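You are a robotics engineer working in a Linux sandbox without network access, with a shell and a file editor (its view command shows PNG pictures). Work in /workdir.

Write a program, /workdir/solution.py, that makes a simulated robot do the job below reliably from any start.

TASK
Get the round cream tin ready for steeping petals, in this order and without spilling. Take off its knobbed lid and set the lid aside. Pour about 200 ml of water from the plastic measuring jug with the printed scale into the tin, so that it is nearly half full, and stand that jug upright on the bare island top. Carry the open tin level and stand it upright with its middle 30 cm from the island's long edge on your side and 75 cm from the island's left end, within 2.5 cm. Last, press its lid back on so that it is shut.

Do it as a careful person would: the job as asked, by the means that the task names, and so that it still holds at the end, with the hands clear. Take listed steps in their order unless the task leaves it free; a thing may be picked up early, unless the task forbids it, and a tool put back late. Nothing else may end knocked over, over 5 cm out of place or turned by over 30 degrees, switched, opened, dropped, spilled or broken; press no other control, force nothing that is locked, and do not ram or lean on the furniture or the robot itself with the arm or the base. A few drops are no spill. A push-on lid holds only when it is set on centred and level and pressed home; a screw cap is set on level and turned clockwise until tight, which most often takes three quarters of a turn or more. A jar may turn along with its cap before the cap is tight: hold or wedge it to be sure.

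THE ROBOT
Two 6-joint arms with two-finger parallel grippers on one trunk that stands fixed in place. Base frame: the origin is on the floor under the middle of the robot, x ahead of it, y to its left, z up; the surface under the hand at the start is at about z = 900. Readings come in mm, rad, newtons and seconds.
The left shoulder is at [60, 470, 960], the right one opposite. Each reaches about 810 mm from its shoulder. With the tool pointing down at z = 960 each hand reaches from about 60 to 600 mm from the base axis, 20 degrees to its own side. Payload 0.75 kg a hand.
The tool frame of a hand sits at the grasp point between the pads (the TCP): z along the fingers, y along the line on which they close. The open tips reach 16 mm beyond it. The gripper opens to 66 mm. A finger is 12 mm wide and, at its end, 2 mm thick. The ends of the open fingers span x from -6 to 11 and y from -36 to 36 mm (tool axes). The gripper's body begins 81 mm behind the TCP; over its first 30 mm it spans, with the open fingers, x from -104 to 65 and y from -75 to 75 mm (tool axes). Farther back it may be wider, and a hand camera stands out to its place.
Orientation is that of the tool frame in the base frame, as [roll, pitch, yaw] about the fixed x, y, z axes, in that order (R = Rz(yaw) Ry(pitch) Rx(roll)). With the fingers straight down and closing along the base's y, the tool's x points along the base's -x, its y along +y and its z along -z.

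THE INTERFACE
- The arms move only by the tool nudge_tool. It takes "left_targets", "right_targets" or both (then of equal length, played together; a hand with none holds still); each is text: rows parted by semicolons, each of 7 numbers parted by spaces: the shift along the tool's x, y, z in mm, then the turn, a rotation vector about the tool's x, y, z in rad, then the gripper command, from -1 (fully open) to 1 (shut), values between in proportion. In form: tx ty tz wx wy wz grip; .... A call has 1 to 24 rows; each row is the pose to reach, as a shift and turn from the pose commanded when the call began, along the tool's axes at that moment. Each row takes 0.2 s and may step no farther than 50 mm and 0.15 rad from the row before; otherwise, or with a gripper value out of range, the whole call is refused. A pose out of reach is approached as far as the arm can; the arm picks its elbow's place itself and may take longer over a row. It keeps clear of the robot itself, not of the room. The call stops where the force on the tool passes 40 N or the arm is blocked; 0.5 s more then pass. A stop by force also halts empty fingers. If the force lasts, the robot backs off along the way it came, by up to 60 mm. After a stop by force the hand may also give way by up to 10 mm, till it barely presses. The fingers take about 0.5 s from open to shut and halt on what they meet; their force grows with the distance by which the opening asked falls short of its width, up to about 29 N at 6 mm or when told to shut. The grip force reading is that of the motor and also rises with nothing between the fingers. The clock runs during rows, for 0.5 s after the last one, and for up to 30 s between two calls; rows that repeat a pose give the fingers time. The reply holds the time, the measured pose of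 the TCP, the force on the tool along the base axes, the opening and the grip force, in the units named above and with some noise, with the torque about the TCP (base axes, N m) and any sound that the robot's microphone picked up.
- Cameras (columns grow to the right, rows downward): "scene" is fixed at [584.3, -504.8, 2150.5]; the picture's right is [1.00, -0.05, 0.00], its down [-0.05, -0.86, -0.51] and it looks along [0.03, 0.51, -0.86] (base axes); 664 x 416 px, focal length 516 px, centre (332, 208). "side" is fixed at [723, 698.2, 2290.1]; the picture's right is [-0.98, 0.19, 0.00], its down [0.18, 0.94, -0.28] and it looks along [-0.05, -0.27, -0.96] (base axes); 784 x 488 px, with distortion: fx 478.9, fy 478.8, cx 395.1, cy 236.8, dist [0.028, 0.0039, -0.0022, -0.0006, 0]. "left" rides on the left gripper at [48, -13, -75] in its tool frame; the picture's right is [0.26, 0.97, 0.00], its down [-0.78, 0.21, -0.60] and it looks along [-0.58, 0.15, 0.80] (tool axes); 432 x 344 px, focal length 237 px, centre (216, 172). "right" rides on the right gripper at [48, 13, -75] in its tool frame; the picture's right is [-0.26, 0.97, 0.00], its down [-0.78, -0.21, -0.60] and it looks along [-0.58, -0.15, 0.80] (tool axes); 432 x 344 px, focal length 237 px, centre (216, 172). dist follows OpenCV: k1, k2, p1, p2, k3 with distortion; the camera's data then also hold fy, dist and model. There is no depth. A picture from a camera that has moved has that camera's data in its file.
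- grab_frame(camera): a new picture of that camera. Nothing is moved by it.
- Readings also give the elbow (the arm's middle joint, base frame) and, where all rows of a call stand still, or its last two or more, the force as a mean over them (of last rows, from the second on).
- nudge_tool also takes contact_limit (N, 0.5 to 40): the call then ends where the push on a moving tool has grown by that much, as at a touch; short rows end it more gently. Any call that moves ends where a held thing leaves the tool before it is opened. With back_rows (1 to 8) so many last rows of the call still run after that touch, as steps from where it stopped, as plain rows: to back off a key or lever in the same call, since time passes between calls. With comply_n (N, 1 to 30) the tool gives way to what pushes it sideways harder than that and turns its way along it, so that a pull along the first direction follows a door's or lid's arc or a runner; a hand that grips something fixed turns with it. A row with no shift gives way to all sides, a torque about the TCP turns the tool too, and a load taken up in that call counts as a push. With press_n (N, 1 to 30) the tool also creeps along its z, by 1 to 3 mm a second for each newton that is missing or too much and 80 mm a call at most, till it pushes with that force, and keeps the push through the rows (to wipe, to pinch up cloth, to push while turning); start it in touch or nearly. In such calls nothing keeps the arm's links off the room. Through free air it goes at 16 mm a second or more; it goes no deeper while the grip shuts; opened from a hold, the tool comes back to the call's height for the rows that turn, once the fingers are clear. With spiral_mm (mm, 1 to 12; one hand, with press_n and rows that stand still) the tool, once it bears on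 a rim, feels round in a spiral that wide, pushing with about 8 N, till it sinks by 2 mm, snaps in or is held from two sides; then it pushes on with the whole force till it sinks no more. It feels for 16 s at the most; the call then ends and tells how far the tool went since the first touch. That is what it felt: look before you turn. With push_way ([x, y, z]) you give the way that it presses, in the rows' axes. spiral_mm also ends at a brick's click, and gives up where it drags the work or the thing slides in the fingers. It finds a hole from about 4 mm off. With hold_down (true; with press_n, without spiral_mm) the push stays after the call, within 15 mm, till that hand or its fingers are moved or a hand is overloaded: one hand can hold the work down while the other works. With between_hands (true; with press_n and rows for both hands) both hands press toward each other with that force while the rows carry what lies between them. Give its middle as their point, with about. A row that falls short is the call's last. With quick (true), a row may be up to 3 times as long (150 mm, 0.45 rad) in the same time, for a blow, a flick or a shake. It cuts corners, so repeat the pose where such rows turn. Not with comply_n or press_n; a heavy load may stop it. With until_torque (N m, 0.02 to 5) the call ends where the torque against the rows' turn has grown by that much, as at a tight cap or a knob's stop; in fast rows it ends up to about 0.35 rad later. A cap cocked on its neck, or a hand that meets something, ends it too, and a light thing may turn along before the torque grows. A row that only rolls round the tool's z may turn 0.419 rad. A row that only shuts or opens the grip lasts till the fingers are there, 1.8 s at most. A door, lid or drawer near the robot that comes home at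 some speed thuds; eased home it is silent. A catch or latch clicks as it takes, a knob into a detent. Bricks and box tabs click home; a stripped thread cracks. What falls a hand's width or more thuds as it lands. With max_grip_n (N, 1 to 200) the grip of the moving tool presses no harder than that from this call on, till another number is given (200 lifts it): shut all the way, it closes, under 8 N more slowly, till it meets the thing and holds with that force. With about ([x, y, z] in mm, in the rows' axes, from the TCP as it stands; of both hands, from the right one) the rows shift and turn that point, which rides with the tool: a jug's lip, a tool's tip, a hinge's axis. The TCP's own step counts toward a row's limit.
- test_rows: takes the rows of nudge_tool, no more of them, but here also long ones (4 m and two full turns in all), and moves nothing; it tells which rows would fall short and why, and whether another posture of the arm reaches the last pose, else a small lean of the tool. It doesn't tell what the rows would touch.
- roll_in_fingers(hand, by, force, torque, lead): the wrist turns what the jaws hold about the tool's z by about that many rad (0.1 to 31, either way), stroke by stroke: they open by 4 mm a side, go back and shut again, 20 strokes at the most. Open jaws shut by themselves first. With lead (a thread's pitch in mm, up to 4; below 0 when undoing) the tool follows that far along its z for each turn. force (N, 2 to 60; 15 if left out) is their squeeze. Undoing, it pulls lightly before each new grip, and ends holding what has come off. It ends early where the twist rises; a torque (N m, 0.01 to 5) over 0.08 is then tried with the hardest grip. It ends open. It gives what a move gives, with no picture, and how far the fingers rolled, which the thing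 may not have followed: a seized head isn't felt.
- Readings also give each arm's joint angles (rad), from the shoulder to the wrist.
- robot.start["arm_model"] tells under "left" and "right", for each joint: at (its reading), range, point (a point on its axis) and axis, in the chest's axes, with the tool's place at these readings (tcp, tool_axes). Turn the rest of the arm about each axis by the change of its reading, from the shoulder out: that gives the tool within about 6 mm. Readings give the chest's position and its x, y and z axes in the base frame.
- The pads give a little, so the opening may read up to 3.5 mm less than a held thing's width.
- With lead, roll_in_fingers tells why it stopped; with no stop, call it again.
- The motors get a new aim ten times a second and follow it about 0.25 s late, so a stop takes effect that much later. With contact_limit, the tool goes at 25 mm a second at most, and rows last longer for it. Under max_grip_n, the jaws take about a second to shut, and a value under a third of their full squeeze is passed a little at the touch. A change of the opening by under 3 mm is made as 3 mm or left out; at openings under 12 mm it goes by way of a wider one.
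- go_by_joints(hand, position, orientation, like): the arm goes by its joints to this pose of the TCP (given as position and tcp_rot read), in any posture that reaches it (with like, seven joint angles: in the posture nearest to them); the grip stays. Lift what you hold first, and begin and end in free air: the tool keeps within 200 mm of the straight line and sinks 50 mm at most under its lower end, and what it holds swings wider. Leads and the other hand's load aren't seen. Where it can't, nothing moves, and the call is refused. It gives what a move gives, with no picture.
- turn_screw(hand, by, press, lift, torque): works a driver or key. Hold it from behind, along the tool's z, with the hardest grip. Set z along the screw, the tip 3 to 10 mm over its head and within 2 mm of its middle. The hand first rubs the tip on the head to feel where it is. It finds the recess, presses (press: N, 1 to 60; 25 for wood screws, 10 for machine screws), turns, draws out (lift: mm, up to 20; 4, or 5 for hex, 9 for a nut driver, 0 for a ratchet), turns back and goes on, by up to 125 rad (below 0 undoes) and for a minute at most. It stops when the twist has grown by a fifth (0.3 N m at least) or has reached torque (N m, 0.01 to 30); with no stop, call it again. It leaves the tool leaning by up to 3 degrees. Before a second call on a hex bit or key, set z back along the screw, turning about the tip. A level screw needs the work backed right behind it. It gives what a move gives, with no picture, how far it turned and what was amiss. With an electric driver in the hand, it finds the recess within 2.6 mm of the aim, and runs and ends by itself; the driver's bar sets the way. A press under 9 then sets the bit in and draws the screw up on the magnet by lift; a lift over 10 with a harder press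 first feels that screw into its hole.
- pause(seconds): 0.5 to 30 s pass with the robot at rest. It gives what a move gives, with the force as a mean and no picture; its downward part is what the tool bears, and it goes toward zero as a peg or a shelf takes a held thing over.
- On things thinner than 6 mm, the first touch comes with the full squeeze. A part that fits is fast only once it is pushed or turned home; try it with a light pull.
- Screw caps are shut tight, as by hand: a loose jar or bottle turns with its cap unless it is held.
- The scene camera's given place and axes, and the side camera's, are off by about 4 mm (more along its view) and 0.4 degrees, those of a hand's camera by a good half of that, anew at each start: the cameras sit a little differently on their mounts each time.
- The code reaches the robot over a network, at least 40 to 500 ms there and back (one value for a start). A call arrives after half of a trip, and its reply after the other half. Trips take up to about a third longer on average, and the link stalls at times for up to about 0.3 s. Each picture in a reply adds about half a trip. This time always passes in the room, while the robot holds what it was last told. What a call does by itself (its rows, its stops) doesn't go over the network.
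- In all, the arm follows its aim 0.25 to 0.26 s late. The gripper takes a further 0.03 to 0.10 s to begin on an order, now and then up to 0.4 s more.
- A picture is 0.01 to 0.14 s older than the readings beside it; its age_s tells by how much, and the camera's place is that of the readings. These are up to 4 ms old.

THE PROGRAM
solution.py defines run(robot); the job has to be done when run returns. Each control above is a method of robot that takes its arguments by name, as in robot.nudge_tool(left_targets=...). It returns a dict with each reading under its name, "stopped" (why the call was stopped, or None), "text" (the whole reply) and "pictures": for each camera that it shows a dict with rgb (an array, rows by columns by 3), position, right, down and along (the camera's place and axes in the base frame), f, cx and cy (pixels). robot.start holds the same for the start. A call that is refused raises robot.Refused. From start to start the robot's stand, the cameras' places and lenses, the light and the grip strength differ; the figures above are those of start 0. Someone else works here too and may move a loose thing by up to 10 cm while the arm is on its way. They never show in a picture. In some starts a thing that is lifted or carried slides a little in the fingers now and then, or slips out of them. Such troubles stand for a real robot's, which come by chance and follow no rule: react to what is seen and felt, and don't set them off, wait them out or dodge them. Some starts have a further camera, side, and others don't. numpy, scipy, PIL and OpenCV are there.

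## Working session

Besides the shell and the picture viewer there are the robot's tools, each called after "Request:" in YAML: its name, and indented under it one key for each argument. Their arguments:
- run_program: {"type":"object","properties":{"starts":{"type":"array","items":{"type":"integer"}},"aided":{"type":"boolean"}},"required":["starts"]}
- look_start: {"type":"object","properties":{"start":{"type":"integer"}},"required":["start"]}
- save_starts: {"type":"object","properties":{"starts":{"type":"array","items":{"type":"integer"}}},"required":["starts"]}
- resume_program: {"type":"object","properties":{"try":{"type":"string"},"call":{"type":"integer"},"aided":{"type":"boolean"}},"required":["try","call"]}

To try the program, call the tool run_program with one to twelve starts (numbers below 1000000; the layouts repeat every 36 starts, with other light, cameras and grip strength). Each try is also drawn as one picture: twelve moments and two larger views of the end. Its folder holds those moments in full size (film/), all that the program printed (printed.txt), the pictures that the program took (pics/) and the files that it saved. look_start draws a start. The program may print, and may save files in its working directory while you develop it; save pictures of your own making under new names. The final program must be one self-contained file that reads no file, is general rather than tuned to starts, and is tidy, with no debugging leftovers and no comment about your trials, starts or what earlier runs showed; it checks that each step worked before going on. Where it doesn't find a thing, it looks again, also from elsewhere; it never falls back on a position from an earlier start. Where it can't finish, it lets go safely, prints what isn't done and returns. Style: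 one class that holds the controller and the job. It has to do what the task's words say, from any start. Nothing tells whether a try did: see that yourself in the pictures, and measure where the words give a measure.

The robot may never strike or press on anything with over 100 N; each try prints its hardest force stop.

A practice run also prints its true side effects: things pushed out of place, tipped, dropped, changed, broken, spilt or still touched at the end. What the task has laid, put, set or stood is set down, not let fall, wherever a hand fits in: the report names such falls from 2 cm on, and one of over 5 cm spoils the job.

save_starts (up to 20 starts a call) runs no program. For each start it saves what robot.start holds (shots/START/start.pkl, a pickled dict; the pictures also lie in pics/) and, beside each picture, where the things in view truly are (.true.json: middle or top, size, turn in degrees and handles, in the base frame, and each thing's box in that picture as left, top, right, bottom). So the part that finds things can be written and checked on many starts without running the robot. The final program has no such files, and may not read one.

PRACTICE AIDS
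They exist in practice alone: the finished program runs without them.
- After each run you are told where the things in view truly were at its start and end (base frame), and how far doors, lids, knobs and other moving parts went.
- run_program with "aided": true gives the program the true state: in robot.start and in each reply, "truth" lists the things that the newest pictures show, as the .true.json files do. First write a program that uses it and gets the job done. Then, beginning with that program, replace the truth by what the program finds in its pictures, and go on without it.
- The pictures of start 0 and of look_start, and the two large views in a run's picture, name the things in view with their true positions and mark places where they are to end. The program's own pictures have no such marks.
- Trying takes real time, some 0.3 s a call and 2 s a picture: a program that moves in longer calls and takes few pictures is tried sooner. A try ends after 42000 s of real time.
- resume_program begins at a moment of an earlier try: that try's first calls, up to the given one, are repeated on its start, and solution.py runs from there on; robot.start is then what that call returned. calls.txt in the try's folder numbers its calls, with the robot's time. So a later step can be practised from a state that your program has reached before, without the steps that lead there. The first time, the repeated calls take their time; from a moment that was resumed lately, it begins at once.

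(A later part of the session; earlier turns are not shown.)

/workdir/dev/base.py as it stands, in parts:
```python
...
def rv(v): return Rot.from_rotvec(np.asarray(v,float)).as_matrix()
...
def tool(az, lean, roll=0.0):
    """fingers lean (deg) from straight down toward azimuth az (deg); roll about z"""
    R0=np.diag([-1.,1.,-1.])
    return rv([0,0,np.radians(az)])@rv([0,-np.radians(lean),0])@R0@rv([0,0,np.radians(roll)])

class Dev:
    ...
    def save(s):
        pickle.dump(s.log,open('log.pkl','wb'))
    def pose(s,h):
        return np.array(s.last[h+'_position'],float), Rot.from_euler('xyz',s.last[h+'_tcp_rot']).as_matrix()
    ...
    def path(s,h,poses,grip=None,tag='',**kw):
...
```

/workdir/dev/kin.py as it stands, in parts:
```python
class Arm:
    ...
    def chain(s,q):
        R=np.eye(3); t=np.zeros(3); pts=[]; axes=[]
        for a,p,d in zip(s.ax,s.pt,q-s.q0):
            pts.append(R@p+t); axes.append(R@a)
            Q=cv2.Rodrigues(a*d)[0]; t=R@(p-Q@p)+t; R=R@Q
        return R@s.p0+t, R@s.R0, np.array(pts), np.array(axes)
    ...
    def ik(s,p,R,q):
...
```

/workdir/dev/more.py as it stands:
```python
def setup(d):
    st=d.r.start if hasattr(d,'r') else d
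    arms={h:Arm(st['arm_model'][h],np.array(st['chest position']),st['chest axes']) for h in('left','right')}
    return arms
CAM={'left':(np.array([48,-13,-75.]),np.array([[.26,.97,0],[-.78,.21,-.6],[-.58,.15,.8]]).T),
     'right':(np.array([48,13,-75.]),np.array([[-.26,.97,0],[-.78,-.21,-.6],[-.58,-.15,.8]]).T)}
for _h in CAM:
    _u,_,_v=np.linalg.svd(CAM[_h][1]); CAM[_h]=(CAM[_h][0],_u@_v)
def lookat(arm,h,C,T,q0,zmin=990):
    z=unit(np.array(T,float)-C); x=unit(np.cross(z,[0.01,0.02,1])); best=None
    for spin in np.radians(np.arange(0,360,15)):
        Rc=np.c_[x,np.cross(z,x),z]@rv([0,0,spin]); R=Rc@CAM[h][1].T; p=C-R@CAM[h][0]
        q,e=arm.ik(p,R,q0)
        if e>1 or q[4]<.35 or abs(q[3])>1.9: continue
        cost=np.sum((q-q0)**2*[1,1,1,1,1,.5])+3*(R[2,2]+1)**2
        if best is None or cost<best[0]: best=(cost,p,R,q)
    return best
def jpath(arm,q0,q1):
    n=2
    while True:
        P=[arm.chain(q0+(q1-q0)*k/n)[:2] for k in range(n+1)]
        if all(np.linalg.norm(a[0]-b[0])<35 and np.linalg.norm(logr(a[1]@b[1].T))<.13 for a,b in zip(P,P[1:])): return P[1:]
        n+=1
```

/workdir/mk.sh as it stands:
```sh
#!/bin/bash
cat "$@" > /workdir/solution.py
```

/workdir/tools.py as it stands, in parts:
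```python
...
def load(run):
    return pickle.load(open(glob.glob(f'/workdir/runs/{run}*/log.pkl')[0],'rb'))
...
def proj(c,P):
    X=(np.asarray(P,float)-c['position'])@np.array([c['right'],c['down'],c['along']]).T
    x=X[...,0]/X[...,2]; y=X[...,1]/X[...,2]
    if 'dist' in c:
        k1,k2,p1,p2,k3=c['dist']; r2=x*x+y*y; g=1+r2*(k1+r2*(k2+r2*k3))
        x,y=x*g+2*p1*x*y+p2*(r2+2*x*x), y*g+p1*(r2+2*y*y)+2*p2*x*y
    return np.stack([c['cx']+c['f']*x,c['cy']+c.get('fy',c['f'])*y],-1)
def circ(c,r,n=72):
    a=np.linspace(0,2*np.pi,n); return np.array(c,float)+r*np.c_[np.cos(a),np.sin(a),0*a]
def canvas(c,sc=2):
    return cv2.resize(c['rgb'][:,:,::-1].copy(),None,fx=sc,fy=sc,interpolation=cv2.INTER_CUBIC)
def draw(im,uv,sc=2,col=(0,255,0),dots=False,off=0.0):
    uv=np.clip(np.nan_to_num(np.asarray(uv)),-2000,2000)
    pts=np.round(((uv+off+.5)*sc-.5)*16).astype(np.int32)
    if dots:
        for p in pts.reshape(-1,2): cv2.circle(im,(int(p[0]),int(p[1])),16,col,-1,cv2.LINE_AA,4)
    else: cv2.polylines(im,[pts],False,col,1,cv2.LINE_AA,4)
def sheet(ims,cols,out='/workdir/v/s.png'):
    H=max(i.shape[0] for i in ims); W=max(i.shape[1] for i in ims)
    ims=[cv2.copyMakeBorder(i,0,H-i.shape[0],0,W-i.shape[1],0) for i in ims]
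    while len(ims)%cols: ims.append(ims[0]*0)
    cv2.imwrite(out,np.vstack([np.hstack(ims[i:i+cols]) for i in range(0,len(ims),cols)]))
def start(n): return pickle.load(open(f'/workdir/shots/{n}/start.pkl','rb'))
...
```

```bash
cd /workdir; cat > geo.py <<'E'
from tools import *
V,C,R,cnt,C0,R0=pickle.load(open('v/pl006.pkl','rb'))
O=np.array([410,0,900.])
def cams(g=(-6,-.3,.14,-.86)):
    Q=rv([0,0,-np.radians(g[2])]); out=[]
    for (h,c,_),Ci,Ri in zip(V,C,R):
        c=dict(c); Rn=Q@Ri; c.update(position=O+Q@(Ci-O-[g[0],g[1],0])/(1+g[3]/100),right=Rn[:,0],down=Rn[:,1],along=Rn[:,2],cx=215.5,cy=171.5); out.append(c)
    return out
def crop(c,P,size=420,pad=12):
    uv=proj(c,P); lo=np.maximum(uv.min(0)-pad,0); hi=np.minimum(uv.max(0)+pad,[432,344]); sc=size/(hi-lo).max()
    c=dict(c); A=np.array([[sc,0,-lo[0]*sc],[0,sc,-lo[1]*sc]]); c['rgb']=cv2.warpAffine(c['rgb'],A,(size,size),flags=cv2.INTER_CUBIC)
    c['f']*=sc; c['cx']=(c['cx']-lo[0])*sc; c['cy']=(c['cy']-lo[1])*sc
    return c
E
python3 - <<'E'
from geo import *
cs=cams(); ims=[]
for i in (2,6,8,13,16,17,19,37):
    c=crop(cs[i],np.vstack([circ([410,-165,900],50),circ([410,-175,1045],75),[[410,-255,920]]]),480); im=canvas(c,1)
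    for Cc,r in [([410,-165,900],48),([410,-165,1045],60)]: draw(im,proj(c,circ(Cc,r,36)),1,dots=True)
    draw(im,proj(c,[[410,-245,z] for z in range(930,1040,10)]),1,(255,0,0),dots=True); ims.append(im)
for i in (22,27,28,32):
    c=crop(cs[i],np.vstack([circ([410,70,900],50),circ([410,70,1000],52)]),480); im=canvas(c,1)
    for Cc,r in [([410,70,900],48),([410,70,966],50.5),([410,70,1003],11)]: draw(im,proj(c,circ(Cc,r,36)),1,dots=True)
    ims.append(im)
sheet(ims,4)
E
```

```text
(no output)
```

View /workdir/v/s.png

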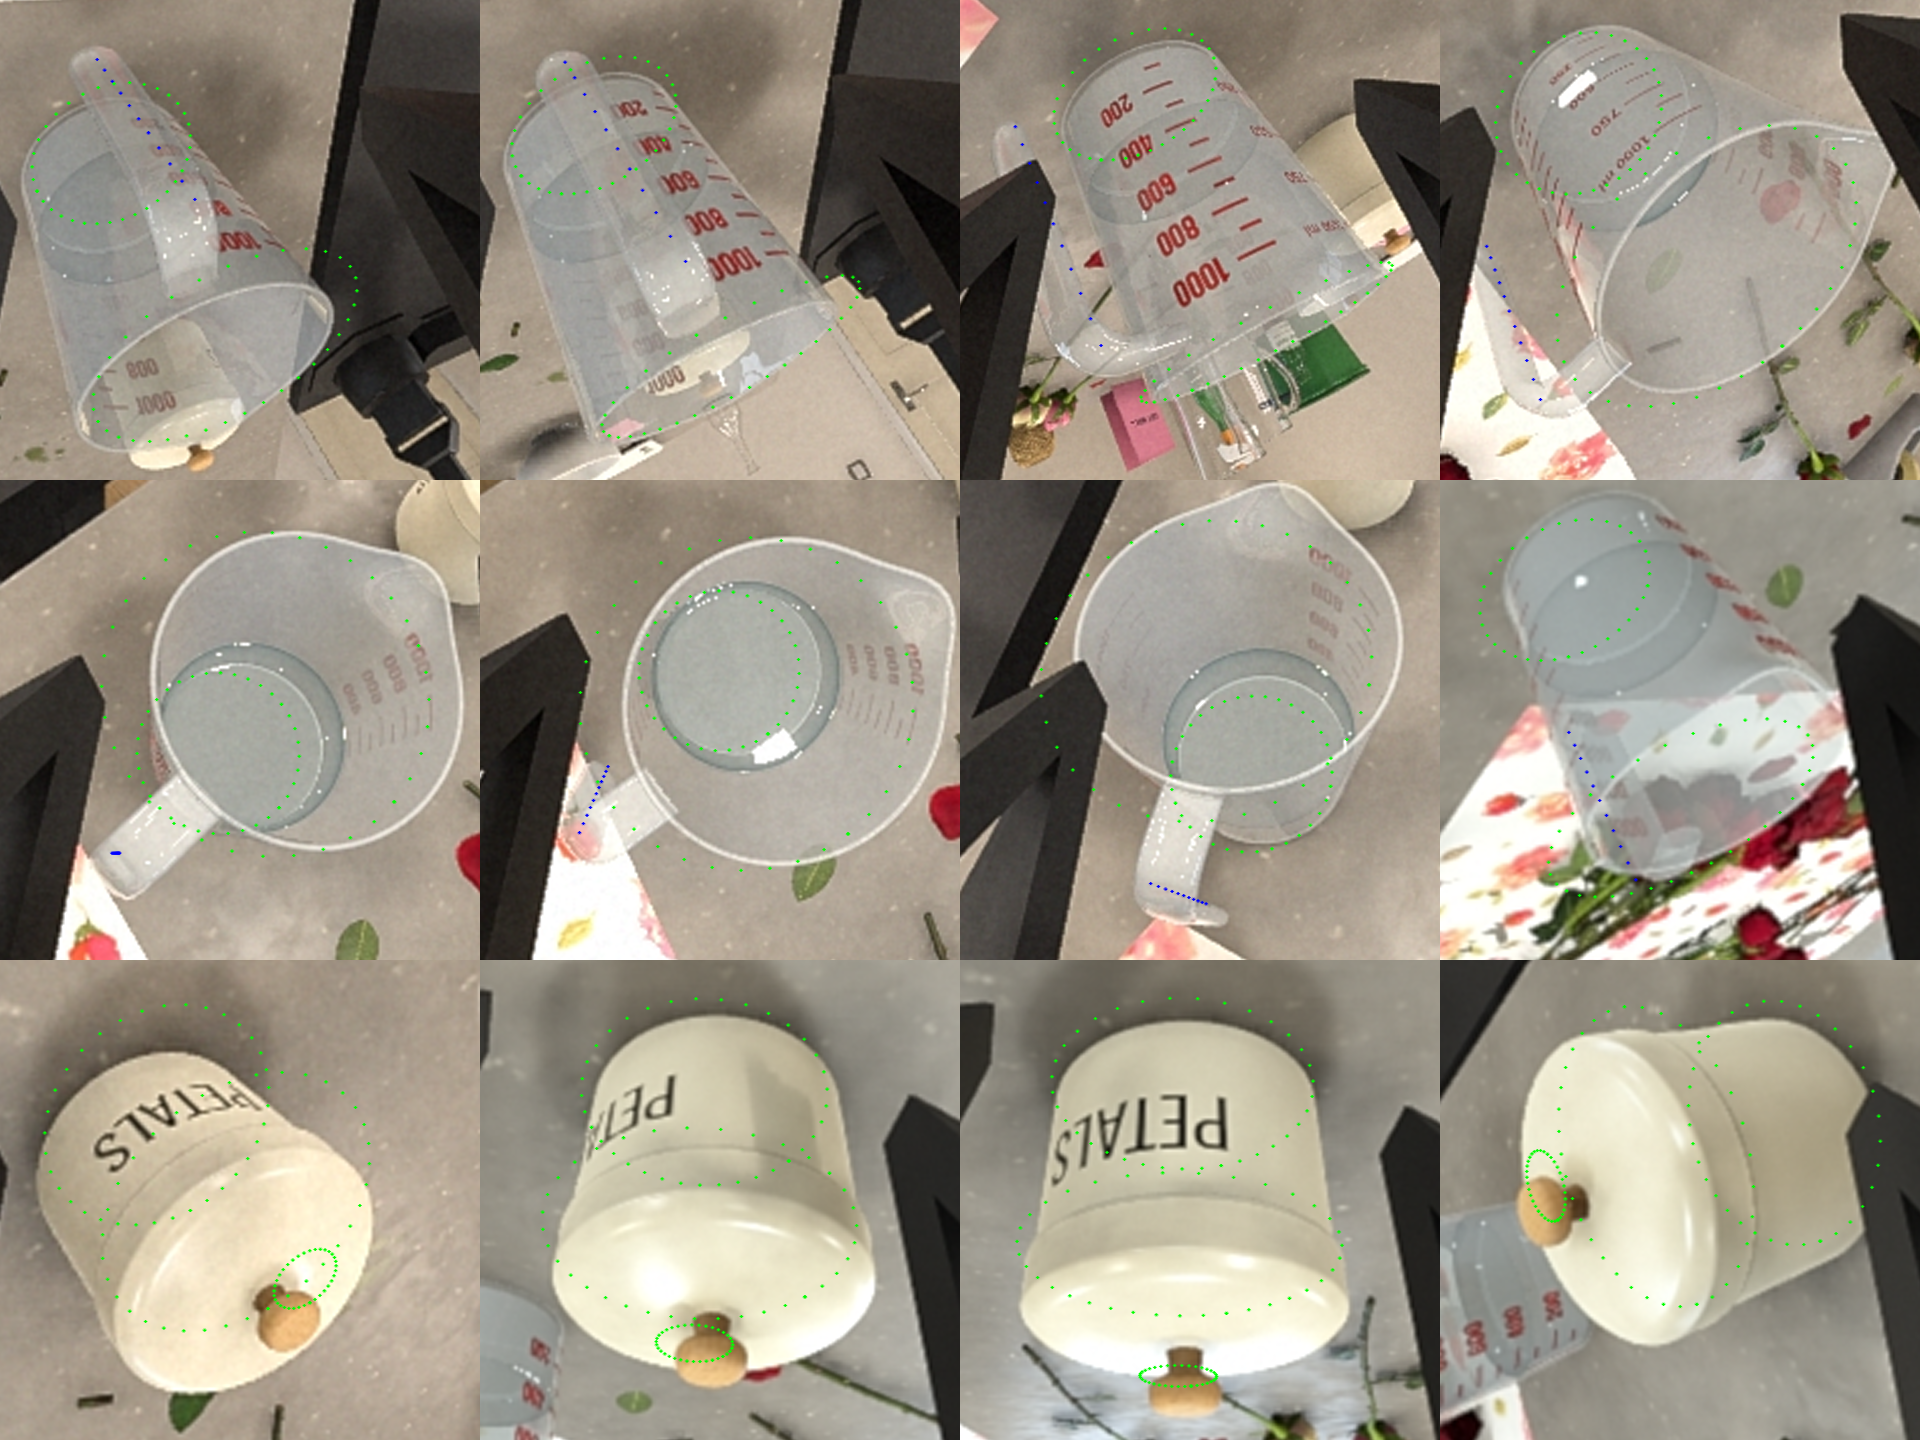

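```bash
cd /workdir; cat >> geo.py <<'E'
def fingermask(h):
    G=np.array([c['rgb'].mean(2) for hh,c,_ in V if hh==h]); return cv2.erode((np.percentile(G,80,axis=0)>75).astype(np.uint8),np.ones((7,7)))
FM={h:fingermask(h) for h in('left','right')}
def profiles(c,P,T,L,mask=None):
    uv=proj(c,P); t=proj(c,P+T*.5)-uv; t/=np.linalg.norm(t,axis=1,keepdims=True)+1e-9; n=np.c_[t[:,1],-t[:,0]]
    s=np.arange(-L-2,L+2.01,.5); im=c['rgb'].astype(np.float32); acc=0
    for k in(-1.5,-.5,.5,1.5):
        g=(uv[:,None]+n[:,None]*s[None,:,None]+t[:,None]*k).astype(np.float32); acc=acc+cv2.remap(im,g,None,cv2.INTER_LINEAR,borderMode=cv2.BORDER_REPLICATE)/4
    ok=(uv[:,0]>4)&(uv[:,1]>4)&(uv[:,0]<427)&(uv[:,1]<339)
    if mask is not None: ok&=cv2.remap(mask,uv[:,None].astype(np.float32),None,cv2.INTER_NEAREST)[:,0]>0
    return uv,n,s,acc,ok
def measure(c,P,T,kind,L,mask=None):
    uv,n,s,a,ok=profiles(c,P,T,L,mask); g=a.mean(2)
    if kind=='ridge': r=g[:,4:-4]-np.maximum(g[:,:-8],g[:,8:])*.5-(g[:,:-8]+g[:,8:])*.25
    elif kind=='dark': r=-g[:,4:-4]+(g[:,:-8]+g[:,8:])*.5
    else: r=np.linalg.norm(a[:,6:-2]-a[:,2:-6],axis=2)/1.7
    s=s[4:-4]; k=np.clip(np.argmax(r,1),1,len(s)-2); i=np.arange(len(k)); den=r[i,k-1]-2*r[i,k]+r[i,k+1]
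    d=s[k]+.25*np.clip((r[i,k-1]-r[i,k+1])/np.minimum(den,-1e-6),-1,1)
    return uv+n*d[:,None],n,ok&(r[i,k]>4)&(np.abs(d)<L-.6)
def ring(c0,r,z,a):
    return np.c_[c0[0]+r*np.cos(a),c0[1]+r*np.sin(a),900+z+0*a],np.c_[-np.sin(a),np.cos(a),0*a]
def sides(cam,c0,r0,z0,r1,z1,n=12):
    D=cam['position']-[c0[0],c0[1],900]; k=(r1-r0)/(z1-z0); re=r0+k*(D[2]-z0); cs=np.clip(re/np.hypot(*D[:2]),-1,1); a0=np.arctan2(D[1],D[0]); P=[];T=[]
    for a in(a0+np.arccos(cs),a0-np.arccos(cs)):
        t=np.linspace(0,1,n); r=r0+(r1-r0)*t
        P.append(np.c_[c0[0]+r*np.cos(a),c0[1]+r*np.sin(a),900+z0+(z1-z0)*t]); T.append(np.tile([k*np.cos(a),k*np.sin(a),1],(n,1)))
    return np.vstack(P),np.vstack(T),abs(cs)<.95
E
cat > geo1.py <<'E'
from geo import *
from scipy.optimize import least_squares
J=[410,-165]; TN=[410,70]
def curves(c,s):
    out=[]; D=c['position']
    out.append((*ring(J,s[0],s[1],np.radians(np.linspace(150,390,50))),'ridge'))
    P,T,ok=sides(c,J,s[2],10,s[3],130)
    out.append((P,T,'step' if ok else None))
    a=np.arctan2(D[1]-J[1],D[0]-J[0]); out.append((*ring(J,s[4],.7,a+np.linspace(-1.2,1.2,15)),'step' if ok else None))
    a=np.arctan2(D[1]-TN[1],D[0]-TN[0]); near=np.linalg.norm(D[:2]-TN); v='step' if 100<near<260 else None
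    out.append((*ring(TN,s[5],.7,a+np.linspace(-1,1,15)),v))
    P,T,ok=sides(c,TN,s[6],5,s[6],50,8); out.append((P,T,v))
    out.append((*ring(TN,s[7],s[8],a+np.linspace(-1,1,15)),v and 'dark'))
    out.append((*ring(TN,s[9],s[10],a+np.pi+np.linspace(-1.4,1.4,20)),v))
    return out
x=np.r_[3,-.3,.14,-.5, 58,144,48,57,47,47,48,50.5,66,50,82]
for L in(9,6,4,3,2.5):
    cs=cams(x[:4]); obs=[]
    for i,c in enumerate(cs):
        if cnt[i]<100: continue
        for k,(P,T,kind) in enumerate(curves(c,x[4:])):
            if kind is None or ((P-c['position'])@c['along']).min()<40: continue
            m,n,ok=measure(c,P,T,kind,L,FM[V[i][0]]); obs.append((i,k,m,n,ok))
    def res(x):
        cs=cams(x[:4]); cv={i:curves(cs[i],x[4:]) for i in {o[0] for o in obs}}
        return np.concatenate([((proj(cs[i],cv[i][k][0])-m)*n).sum(1)[ok] for i,k,m,n,ok in obs])
    r=least_squares(res,x,loss='cauchy',f_scale=L/4,max_nfev=12); x=r.x; np.set_printoptions(precision=2); print(x,np.median(np.abs(r.fun)))
np.save('v/g1.npy',x)
E
time python3 geo1.py
```

```text
[  1.84   0.98   0.42  -4.6   59.86 150.75  50.73  60.06  50.95  49.68  50.45  54.17  71.61  49.43  89.15] 1.6439003171021151
[  1.55   2.14   0.51  -5.75  61.3  152.49  52.11  61.43  52.83  50.    51.    54.71  72.62  50.23  90.44] 1.1025523553619763
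[  1.41   2.22   0.46  -5.72  61.3  152.44  52.5   61.9   53.65  49.88  50.95  54.66  72.69  50.5   90.19] 0.8880432653968531
[  1.32   2.23   0.41  -5.67  61.2  152.38  53.55  61.82  54.63  49.85  50.89  54.51  72.61  50.72  89.81] 0.6401968868360958
[  1.27   2.22   0.38  -5.63  61.11 152.31  54.63  61.44  55.05  49.8   50.85  54.45  72.55  50.93  89.46] 0.48436809720209856
real	0m11.817s
user	0m16.906s
sys	0m0.104s
```

```bash
cd /workdir; sed -i 's/^def curves(c,s):/def curves(c,s):\n    J=[410,s[11]]; s=s.copy(); s[6]=48/; s/^x=np.r_.*/x=np.r_[1.3,0,.38,0, 58,144,50,58,50,47,48,51,68,48,84,-152]/; s/for L in(9,6,4,3,2.5)/for L in(6,4,3,2.5,2.5)/' geo1.py; python3 geo1.py
python3 - <<'E'
from geo import *
x=np.load('v/g1.npy'); cs=cams(x[:4]); s=x[4:]; J=[410,s[11]]; ims=[]
for i in (2,8,11,13,16,17,19,37):
    c=crop(cs[i],np.vstack([circ([410,-155,900],50),circ([410,-160,1045],75),[[410,-255,920]]]),480); im=canvas(c,1)
    for Cc,r in [([*J,900],s[4]),([*J,900+s[1]],s[0])]: draw(im,proj(c,circ(Cc,r,36)),1,dots=True)
    draw(im,proj(c,sides(c,J,s[2],10,s[3],130)[0]),1,dots=True)
    draw(im,proj(c,[[410+a,-245,z] for z in range(930,1040,10) for a in(-10,10)]+[[410,-78.5,1044]]),1,(255,0,0),dots=True); ims.append(im)
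for i in (22,27,28,32):
    c=crop(cs[i],np.vstack([circ([410,70,900],50),circ([410,70,1005],52)]),480); im=canvas(c,1)
    for Cc,r in [([410,70,900],s[5]),([410,70,900+s[8]],s[7]),([410,70,900+s[10]],s[9]),([410,70,1003],11)]: draw(im,proj(c,circ(Cc,r,36)),1,dots=True)
    ims.append(im)
sheet(ims,4)
E
```

```text
[   1.6    -1.64    0.65   -0.07   58.24  143.73   47.93   59.32   49.47   46.9    78.22   51.78   68.92   47.54   85.3  -151.19] 1.0787717247021904
[    1.61    -1.75     0.62    -0.      58.06   143.64    47.89    59.3     48.88    47.02 55391.85    51.63    68.68    47.54    85.12  -151.19] 0.8579394188191254
[       1.59       -1.73        0.62       -0.02       58.08      143.67       48.07       59.51       48.45       47.02 18279532.27       51.5        68.59
       47.73       84.85     -151.22] 0.6597838864060145
[ 1.54e+00 -1.68e+00  5.93e-01 -3.83e-02  5.80e+01  1.44e+02  4.84e+01  5.96e+01  4.83e+01  4.70e+01 -8.52e+09  5.15e+01  6.86e+01  4.79e+01  8.47e+01
 -1.51e+02] 0.5468389317719833
[ 1.49e+00 -1.68e+00  5.53e-01 -4.36e-02  5.79e+01  1.44e+02  4.88e+01  5.95e+01  4.81e+01  4.70e+01 -1.06e+12  5.15e+01  6.86e+01  4.79e+01  8.46e+01
 -1.51e+02] 0.5373700915942229
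```

View /workdir/v/s.png

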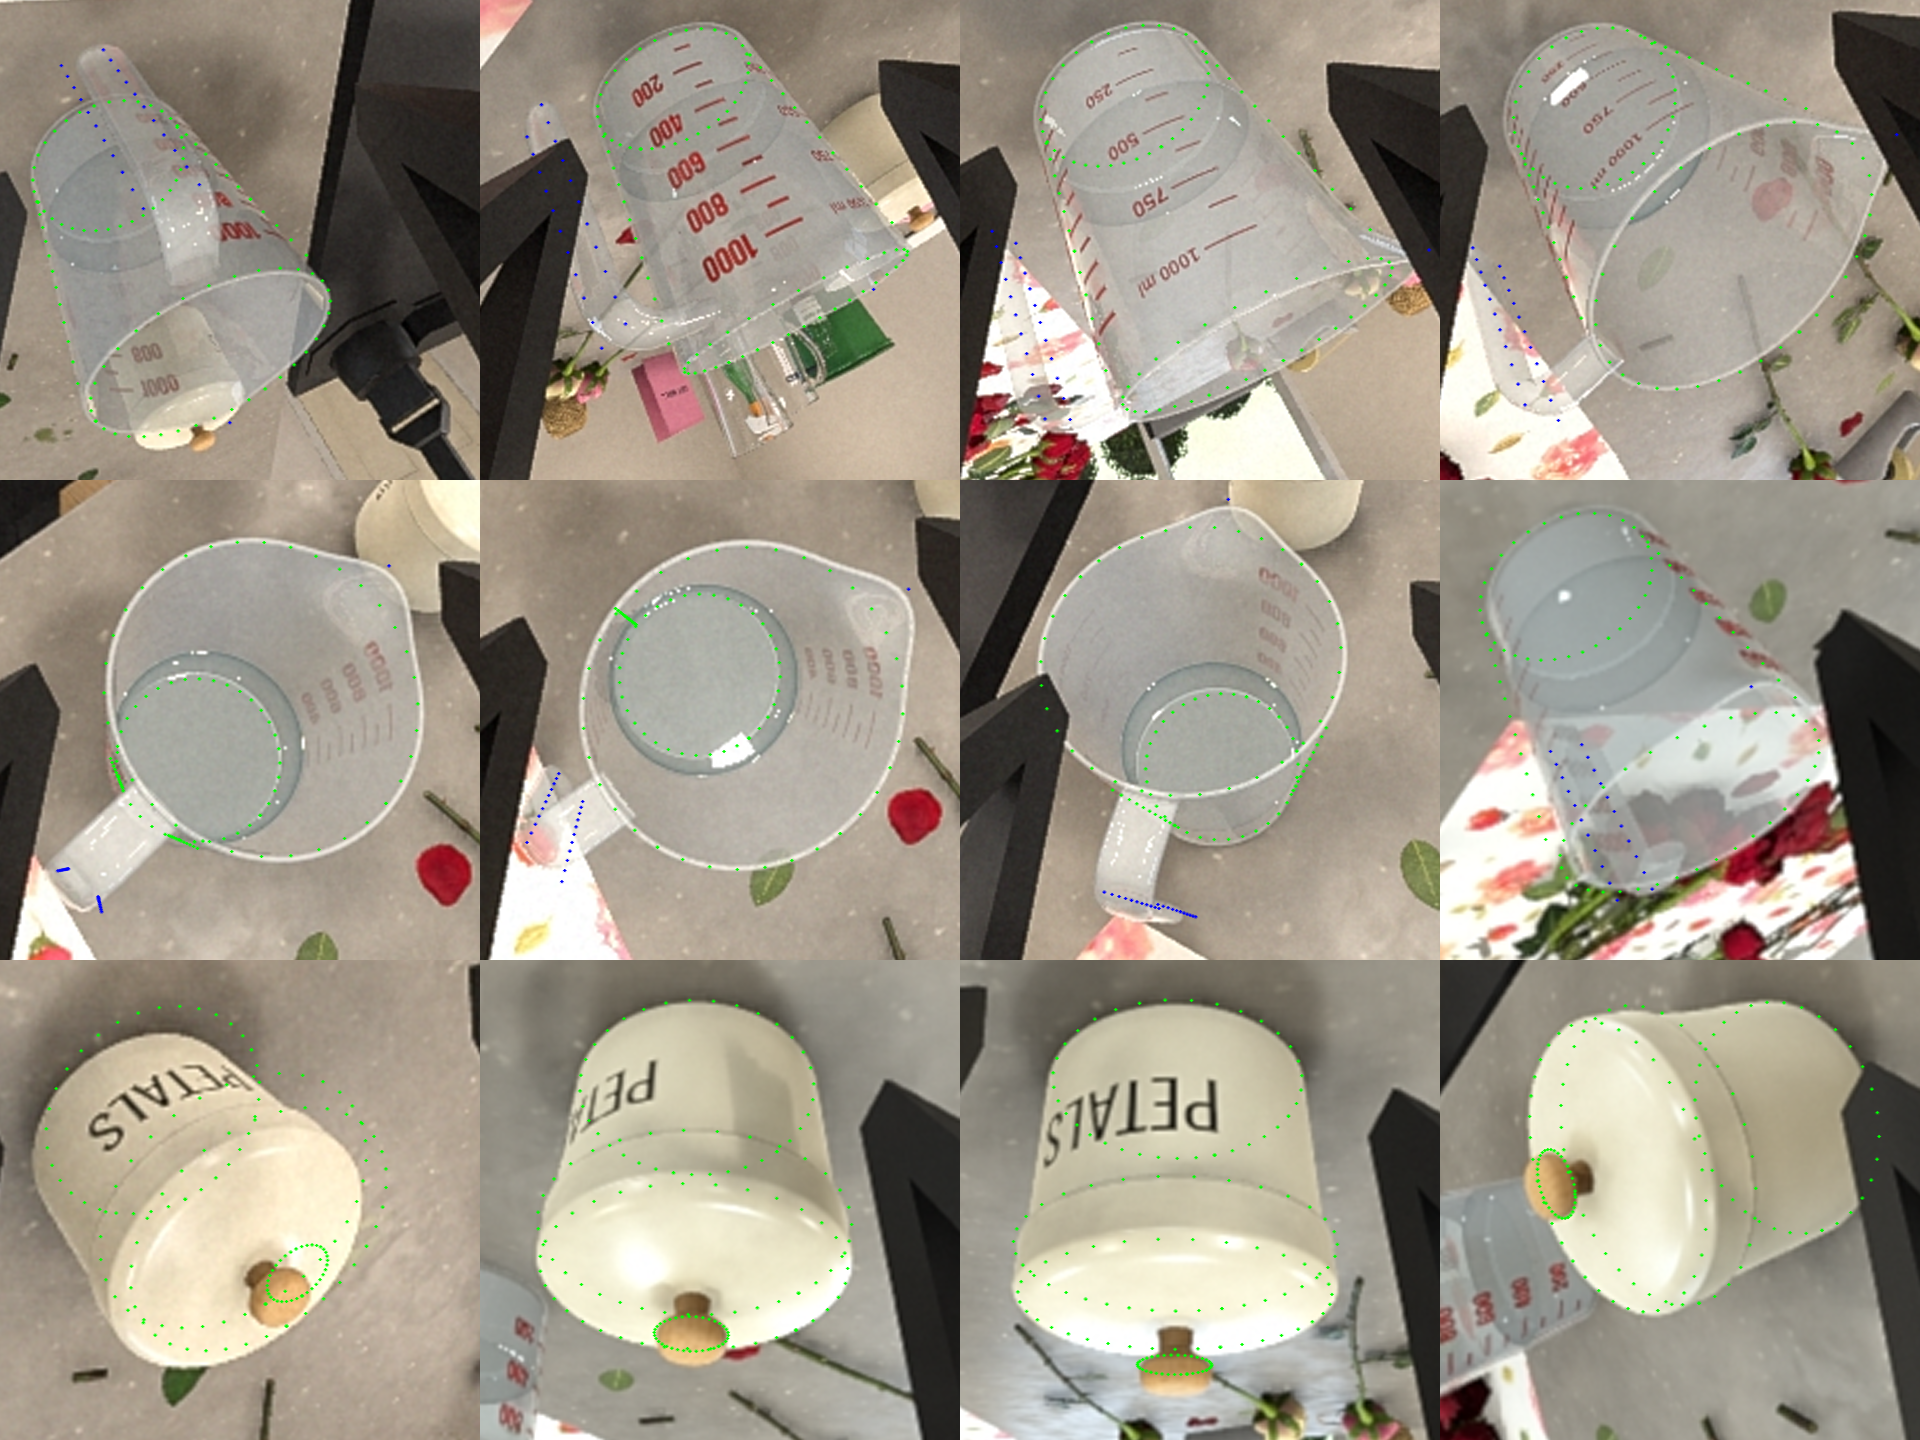

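```bash
cd /workdir; cat > fr.py <<'E'
from tools import *
exec(open('dev/more.py').read())
log=load(sys.argv[1]); arms=setup(log[0][1]); np.set_printoptions(precision=2,suppress=True)
for h in('right','left'):
    arm=arms[h]; qp=None; rows=[]
    for tag,rep,cmd in log:
        if 'left_position' not in rep: continue
        q=np.array(rep[h+'_joint angles'])[arm.keep]
        p,R=np.array(rep[h+'_position']),Rot.from_euler('xyz',rep[h+'_tcp_rot']).as_matrix()
        qm,_=arm.ik(p,R,q); qc,e=arm.ik(*cmd[h],q)
        if qp is not None and np.abs(qc-qp).max()>.01: rows.append(np.r_[np.degrees(qc-qp),np.degrees(qc-qm)])
        qp=qc
    rows=np.array(rows)
    for j in range(6):
        o=np.argsort(rows[:,j]); print(h,j,' '.join(f'{a:.0f}:{b:.2f}' for a,b in rows[o][:,[j,6+j]]))
E
python3 fr.py 006
```

```text
right 0 -32:-0.51 -18:-0.16 -18:-0.37 -16:-0.53 -14:-0.29 -13:-0.35 -13:-0.44 -6:-0.14 -4:-0.28 -1:-0.35 -0:-0.19 0:-0.10 1:-0.33 5:-0.12 7:-0.17 7:0.00 9:0.03 9:0.06 10:0.18 13:-0.12 14:0.03 20:0.07 25:-0.16 33:-0.14
right 1 -19:-1.61 -16:-1.37 -13:-1.13 -11:-1.13 -11:-2.03 -10:-2.23 -10:-1.73 -6:-0.94 -4:-2.15 -3:-2.63 -2:-2.11 -1:-2.29 1:-0.52 3:0.41 5:-0.46 5:-0.17 5:0.13 8:0.15 11:0.13 12:0.35 12:0.21 13:-0.07 17:0.28 30:0.37
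right 2 -26:-0.94 -21:-0.58 -19:-0.10 -19:-0.53 -15:-0.95 -15:-0.90 -13:-1.08 -8:-0.48 -6:-0.39 -5:-0.31 -4:0.35 -2:0.52 -2:0.57 -2:0.57 -1:-0.47 5:-0.13 9:-0.01 10:0.59 11:0.79 13:0.29 16:1.03 25:0.65 25:0.49 34:0.52
right 3 -51:0.58 -20:0.71 -18:0.23 -17:0.36 -14:0.17 -13:0.22 -9:0.37 -6:0.35 -2:0.21 -2:0.06 -1:0.69 0:0.21 1:0.69 4:0.42 7:0.62 10:0.68 11:0.72 15:0.53 15:0.67 16:0.83 16:0.55 26:1.06 31:0.56 33:0.69
right 4 -20:0.22 -19:-0.14 -18:-0.30 -17:-0.72 -13:-0.52 -12:-0.33 -11:-0.99 -11:-0.65 -7:-1.07 -1:-0.38 -0:-0.22 1:-0.36 2:0.45 3:-0.65 4:0.14 4:-0.21 4:0.46 5:0.24 7:0.64 8:0.29 13:0.32 15:0.32 24:0.47 37:-0.10
right 5 -59:-0.60 -53:-0.26 -50:-0.42 -46:-0.48 -46:-0.15 -38:-0.51 -35:-0.44 -30:-0.39 -25:-0.60 -15:-0.20 -4:-0.22 6:0.27 10:-0.18 10:-0.26 24:0.15 25:0.16 29:-0.14 29:0.32 31:-0.58 36:0.14 39:0.14 45:0.25 62:-0.33 69:0.05
left 0 -29:0.05 -21:-0.17 -10:-0.03 -9:-0.11 -7:-0.44 -6:-0.17 -3:0.04 2:0.11 3:-0.31 5:0.14 5:-0.11 13:-0.16 13:-0.22 14:0.21 15:-0.02 22:0.09
left 1 -32:-1.32 -16:-0.93 -8:-1.72 -6:-1.22 -6:-2.30 -1:-1.79 -1:-1.32 -0:-1.56 0:-0.98 2:0.79 6:1.15 6:0.65 7:0.69 11:0.54 15:-0.05 17:0.29
left 2 -26:0.79 -23:-0.28 -11:-0.71 -11:-0.58 -10:-0.71 -9:0.35 -8:-0.78 -3:-0.79 -1:-1.07 -1:0.08 7:-0.18 8:0.36 15:-0.60 19:0.14 21:0.21 43:0.47
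left 3 -43:-0.20 -37:-0.17 -19:0.32 -9:0.33 -7:0.31 -6:-0.31 -4:0.28 -1:0.02 2:0.35 3:0.58 3:0.20 5:0.09 14:-0.00 18:-0.01 25:0.20 52:0.01
left 4 -24:-0.08 -23:-0.19 -18:-0.29 -12:-0.67 -11:0.09 -7:-0.36 -4:-0.07 -3:-1.04 -1:0.38 -0:-0.05 5:0.17 7:0.84 9:-0.10 12:0.10 18:0.28 22:0.04
left 5 -78:-0.17 -48:-0.19 -38:-0.34 -36:0.01 -35:0.02 -27:-0.44 -19:0.27 -17:0.10 -9:-0.06 -2:-0.16 12:0.24 27:-0.43 30:0.40 48:-0.21 51:-0.37 53:0.34
```

```bash
cd /workdir; cat > dev/e1.py <<'E'
def run(robot):
    d=Dev(robot); arms=setup(d); d.show=lambda *a:None; h='left'; arm=arms[h]
    np.set_printoptions(precision=2,suppress=True)
    try:
        q=np.array(robot.start[h+'_joint angles'])[arm.keep]
        q0,_=arm.ik(np.array([520,120,1060.]),tool(-35,25),q)
        P=jpath(arm,q,q0); d.path(h,P+[P[-1]]*2)
        sc=np.radians([.3,1,.6,.5,.6,.5])
        seq=[.4*k for k in range(1,9)]+[3.2-.4*k for k in range(1,15)]+[1.5,1.5,-2.6,-2.6,1.7,-2.8]
        for a in seq:
            qc=q0+sc*a; d.path(h,[arm.chain(qc)[:2]]*2)
            qm,_=arm.ik(*d.pose(h),qc); print(f'{a:5.1f}',np.degrees(qm-q0),np.degrees(qc-qm),d.last[h+'_force'])
    finally: d.save()
E
./mk.sh dev/base.py dev/kin.py dev/more.py dev/e1.py
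```

```text
(no output)
```

Request:
run_program:
  starts: [0]

```text
start 0: the program crashed; ended at 24 s after 24 calls; force stops 0; side effects: none; picture: runs/007_start0/film.png
truly, at the start (base frame, mm): petal tin middle [410.0, 70.0, 940.0], turned -90.0 degrees; measuring jug middle [410.0, -165.0, 972.0], turned -90.0 degrees; island top top [710.0, 350.0, 900.0], turned -90.0 degrees; lid middle [410.0, 70.0, 988.0], turned -90.0 degrees; rose petal middle [336.0, -574.0, 903.0], turned -19.0 degrees; rose middle [420.0, -566.0, 926.0], turned -106.0 degrees; short rose middle [468.0, -473.0, 932.0], turned -130.0 degrees; stem offcut middle [356.0, -620.0, 902.0], turned 175.0 degrees; rose middle [442.0, -566.0, 925.0], turned -119.0 degrees; rose middle [476.0, -580.0, 942.0], turned -130.0 degrees; rose middle [446.0, -602.0, 920.0], turned -133.0 degrees; rose middle [488.0, -620.0, 929.0], turned -131.0 degrees; rose leaf middle [444.0, -689.0, 902.0], turned -101.0 degrees; rose middle [505.0, -615.0, 928.0], turned -138.0 degrees; rose leaf middle [547.0, -622.0, 901.0], turned -46.0 degrees; rose leaf middle [569.0, -610.0, 901.0], turned -23.0 degrees
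truly, at the end (base frame, mm): petal tin middle [410.0, 70.0, 940.0], turned -90.0 degrees; measuring jug middle [410.0, -165.0, 972.0], turned -90.0 degrees; island top top [710.0, 350.0, 900.0], turned -90.0 degrees; lid middle [410.0, 70.0, 988.0], turned -90.0 degrees; rose leaf middle [572.0, 60.0, 901.0], turned -27.0 degrees; rose leaf middle [540.0, 337.0, 901.0], turned 76.0 degrees; rose petal middle [568.0, -84.0, 903.0], turned 19.0 degrees; rose petal middle [336.0, -574.0, 903.0], turned -19.0 degrees; rose middle [420.0, -566.0, 926.0], turned -106.0 degrees; stem offcut middle [356.0, -620.0, 902.0], turned 175.0 degrees; short rose middle [468.0, -473.0, 932.0], turned -130.0 degrees; petal bowl middle [630.0, 380.0, 934.0], turned -90.0 degrees; rose middle [442.0, -566.0, 925.0], turned -119.0 degrees; rose middle [476.0, -580.0, 942.0], turned -130.0 degrees; rose middle [446.0, -602.0, 920.0], turned -133.0 degrees; rose leaf middle [545.0, -183.0, 902.0], turned -61.0 degrees
1]
  2.0 [0.38 1.42 0.98 1.05 1.11 0.9 ] [ 0.22  0.58  0.22 -0.05  0.09  0.1 ] [3.9, -2.7, 6.6]
  2.4 [0.57 1.89 1.24 1.22 1.4  1.21] [ 0.15  0.51  0.2  -0.02  0.04 -0.01] [4.5, -4.2, 6.5]
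  2.8 [0.8  2.3  1.3  1.21 1.61 1.55] [ 0.04  0.5   0.38  0.19  0.07 -0.15] [1.3, 0.2, 5.2]
  3.2 [0.83 3.02 1.39 1.62 2.14 1.63] [ 0.13  0.18  0.53 -0.02 -0.22 -0.03] [-7.6, 6.2, -0.9]
  2.8 [0.83 3.04 1.19 1.5  2.32 1.66] [ 0.01 -0.24  0.49 -0.1  -0.64 -0.26] [-10.0, 8.2, -3.3]
  2.4 [0.8  3.05 1.12 1.46 2.12 1.04] [-0.08 -0.65  0.32 -0.26 -0.68  0.16] [-12.1, 8.9, -4.2]
  2.0 [0.64 3.05 1.06 1.49 1.72 0.87] [-0.04 -1.05  0.14 -0.49 -0.52  0.13] [-6.2, 4.6, -5.8]
  1.6 [0.54 2.99 1.1  1.16 1.42 0.8 ] [-0.06 -1.39 -0.14 -0.36 -0.46  0.  ] [-2.2, 0.4, -4.1]
  1.2 [0.45 3.04 0.82 0.96 1.1  0.64] [-0.09 -1.84 -0.1  -0.36 -0.38 -0.04] [2.5, -2.0, -3.8]
  0.8 [0.28 3.03 0.41 0.74 1.13 0.42] [-0.04 -2.23  0.07 -0.34 -0.65 -0.02] [-1.2, 0.4, -8.5]
  0.4 [0.1  2.71 0.21 0.68 0.62 0.14] [ 0.02 -2.31  0.03 -0.48 -0.38  0.06] [8.2, -5.8, -1.7]
  0.0 [ 0.02  2.54 -0.46  0.37  0.74 -0.13] [-0.02 -2.54  0.46 -0.37 -0.74  0.13] [3.0, -2.7, -6.5]
 -0.4 [-0.14  1.58 -0.51  0.18  0.03 -0.25] [ 0.02 -1.98  0.27 -0.38 -0.27  0.05] [22.1, -18.0, 7.9]
 -0.8 [-0.27  1.35 -0.56  0.14 -0.08 -0.47] [ 0.03 -2.15  0.08 -0.54 -0.4   0.07] [9.7, -7.1, -0.5]
 -1.2 [-0.29  0.73 -0.53 -0.3  -0.52 -0.62] [-0.07 -1.93 -0.19 -0.3  -0.2   0.02] [16.2, -13.1, 3.7]
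 -1.6 [-0.37  0.67 -1.21 -0.46 -0.35 -0.77] [-0.11 -2.27  0.25 -0.34 -0.61 -0.03] [-2.4, 0.4, -9.1]
 -2.0 [-0.49  0.13 -1.27 -0.78 -0.54 -1.04] [-0.11 -2.13  0.07 -0.22 -0.66  0.04] [5.0, -3.6, -5.0]
 -2.4 [-0.79 -0.66 -1.43 -0.73 -1.33 -1.41] [ 0.07 -1.74 -0.01 -0.47 -0.11  0.21] [23.5, -18.4, 10.4]
Traceback (most recent call last):
  File "solution.py", line 118, in run
    qc=q0+sc*a; d.path(h,[arm.chain(qc)[:2]]*2)
                ~~~~~~^^^^^^^^^^^^^^^^^^^^^^^^^
  File "solution.py", line 36, in path
    rep=s.r.nudge_tool(**{h+'_targets':s.rows(h,part,[s.grip[h]]*len(part))},**kw)
Refused: row 1 steps farther than a row can; nothing moved
```

```bash
cd /workdir; head -5 runs/007_start0/printed.txt; python3 - <<'E'
from tools import *
log=load('007')
for tag,rep,cmd in log[1:]:
    print(rep['time_s'],np.array(rep['left_position'])-cmd['left'][0],np.degrees(rep['left_joint angles'])[[0,1,3,4,5,6]].round(2).tolist(), rep['left_force'],rep.get('left_mean force'))
E
```

```text
  0.4 [ 0.17  0.11 -0.1   0.24  0.28  0.16] [-0.05  0.29  0.34 -0.04 -0.04  0.04] [-7.6, 5.1, -0.5]
  0.8 [0.17 0.2  0.4  0.42 0.33 0.18] [ 0.07  0.6   0.08 -0.02  0.15  0.22] [2.5, -2.1, 6.7]
  1.2 [0.2  0.75 0.49 1.04 0.62 0.21] [ 0.16  0.45  0.23 -0.44  0.1   0.39] [-3.5, 3.1, 1.1]
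  1.6 [0.22 1.08 0.64 1.01 0.83 0.25] [ 0.26  0.52  0.32 -0.21  0.13  0.55] [2.5, -1.4, 6.1]
  2.0 [0.38 1.42 0.98 1.05 1.11 0.9 ] [ 0.22  0.58  0.22 -0.05  0.09  0.1 ] [3.9, -2.7, 6.6]
2.6 [-2.2 -1.   6.8] [37.82, 28.48, 51.62, -1.09, 74.43, 2.92] [3.8, -2.9, 7.7] [3.01, -2.98, 7.27]
3.5 [-0.2 -0.6  5.1] [37.82, 28.99, 51.91, -0.92, 74.43, 2.92] [-7.6, 5.1, -0.5] None
4.5 [0.2 0.6 6.8] [37.82, 29.22, 52.31, -0.8, 74.48, 2.92] [2.5, -2.1, 6.7] None
5.5 [ 0.3 -0.1  6.2] [37.87, 29.68, 52.48, -0.17, 74.71, 2.98] [-3.5, 3.1, 1.1] None
6.4 [1.6 1.2 7.5] [37.87, 30.02, 52.6, -0.11, 74.89, 2.98] [2.5, -1.4, 6.1] None
7.4 [1.4 1.5 7.3] [37.99, 30.42, 52.88, -0.11, 75.29, 3.61] [3.9, -2.7, 6.6] None
8.4 [1.  1.1 6.5] [38.22, 30.88, 53.11, 0.11, 75.57, 3.9] [4.5, -4.2, 6.5] None
9.3 [1.3 0.4 7.6] [38.39, 31.28, 53.23, 0.11, 75.8, 4.18] [1.3, 0.2, 5.2] None
10.3 [1.3 0.6 4.9] [38.5, 32.03, 53.23, 0.4, 76.38, 4.3] [-7.6, 6.2, -0.9] None
11.3 [-0.5  0.1 -0. ] [38.5, 32.09, 53.0, 0.29, 76.6, 4.3] [-10.0, 8.2, -3.3] None
12.2 [-1.5 -0.9 -5.2] [38.39, 32.09, 53.0, 0.29, 76.38, 3.72] [-12.1, 8.9, -4.2] None
13.2 [ -1.3  -1.5 -10.3] [38.27, 32.09, 53.0, 0.29, 75.92, 3.61] [-6.2, 4.6, -5.8] None
14.2 [ -1.3  -1.3 -15.4] [38.22, 32.03, 52.88, 0.0, 75.57, 3.38] [-2.2, 0.4, -4.1] None
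15.1 [ -0.6  -2.2 -19.6] [38.1, 32.03, 52.71, -0.17, 75.29, 3.32] [2.5, -2.0, -3.8] None
16.1 [ -0.1  -1.9 -22.9] [37.87, 32.03, 52.43, -0.4, 75.29, 2.98] [-1.2, 0.4, -8.5] None
17.1 [  0.9  -2.4 -23.7] [37.82, 31.68, 52.08, -0.52, 74.83, 2.81] [8.2, -5.8, -1.7] None
18.1 [  1.2  -2.8 -23.7] [37.7, 31.51, 51.62, -0.92, 74.83, 2.58] [3.0, -2.7, -6.5] None
19.0 [  1.8  -2.7 -18.7] [37.47, 30.71, 51.22, -0.97, 74.31, 2.41] [22.1, -18.0, 7.9] None
20.0 [  1.3  -2.8 -21.8] [37.41, 30.42, 51.22, -1.09, 74.2, 2.18] [9.7, -7.1, -0.5] None
20.9 [  1.   -3.  -21.2] [37.41, 29.79, 51.22, -1.49, 73.8, 2.12] [16.2, -13.1, 3.7] None
21.9 [  1.2  -3.6 -22.4] [37.18, 29.68, 50.71, -1.6, 73.8, 1.89] [-2.4, 0.4, -9.1] None
22.9 [  0.9  -3.  -22.2] [37.13, 29.11, 50.59, -1.89, 73.68, 1.6] [5.0, -3.6, -5.0] None
23.8 [  2.3  -2.8 -18. ] [36.9, 28.42, 50.42, -1.89, 72.88, 1.32] [23.5, -18.4, 10.4] None
```

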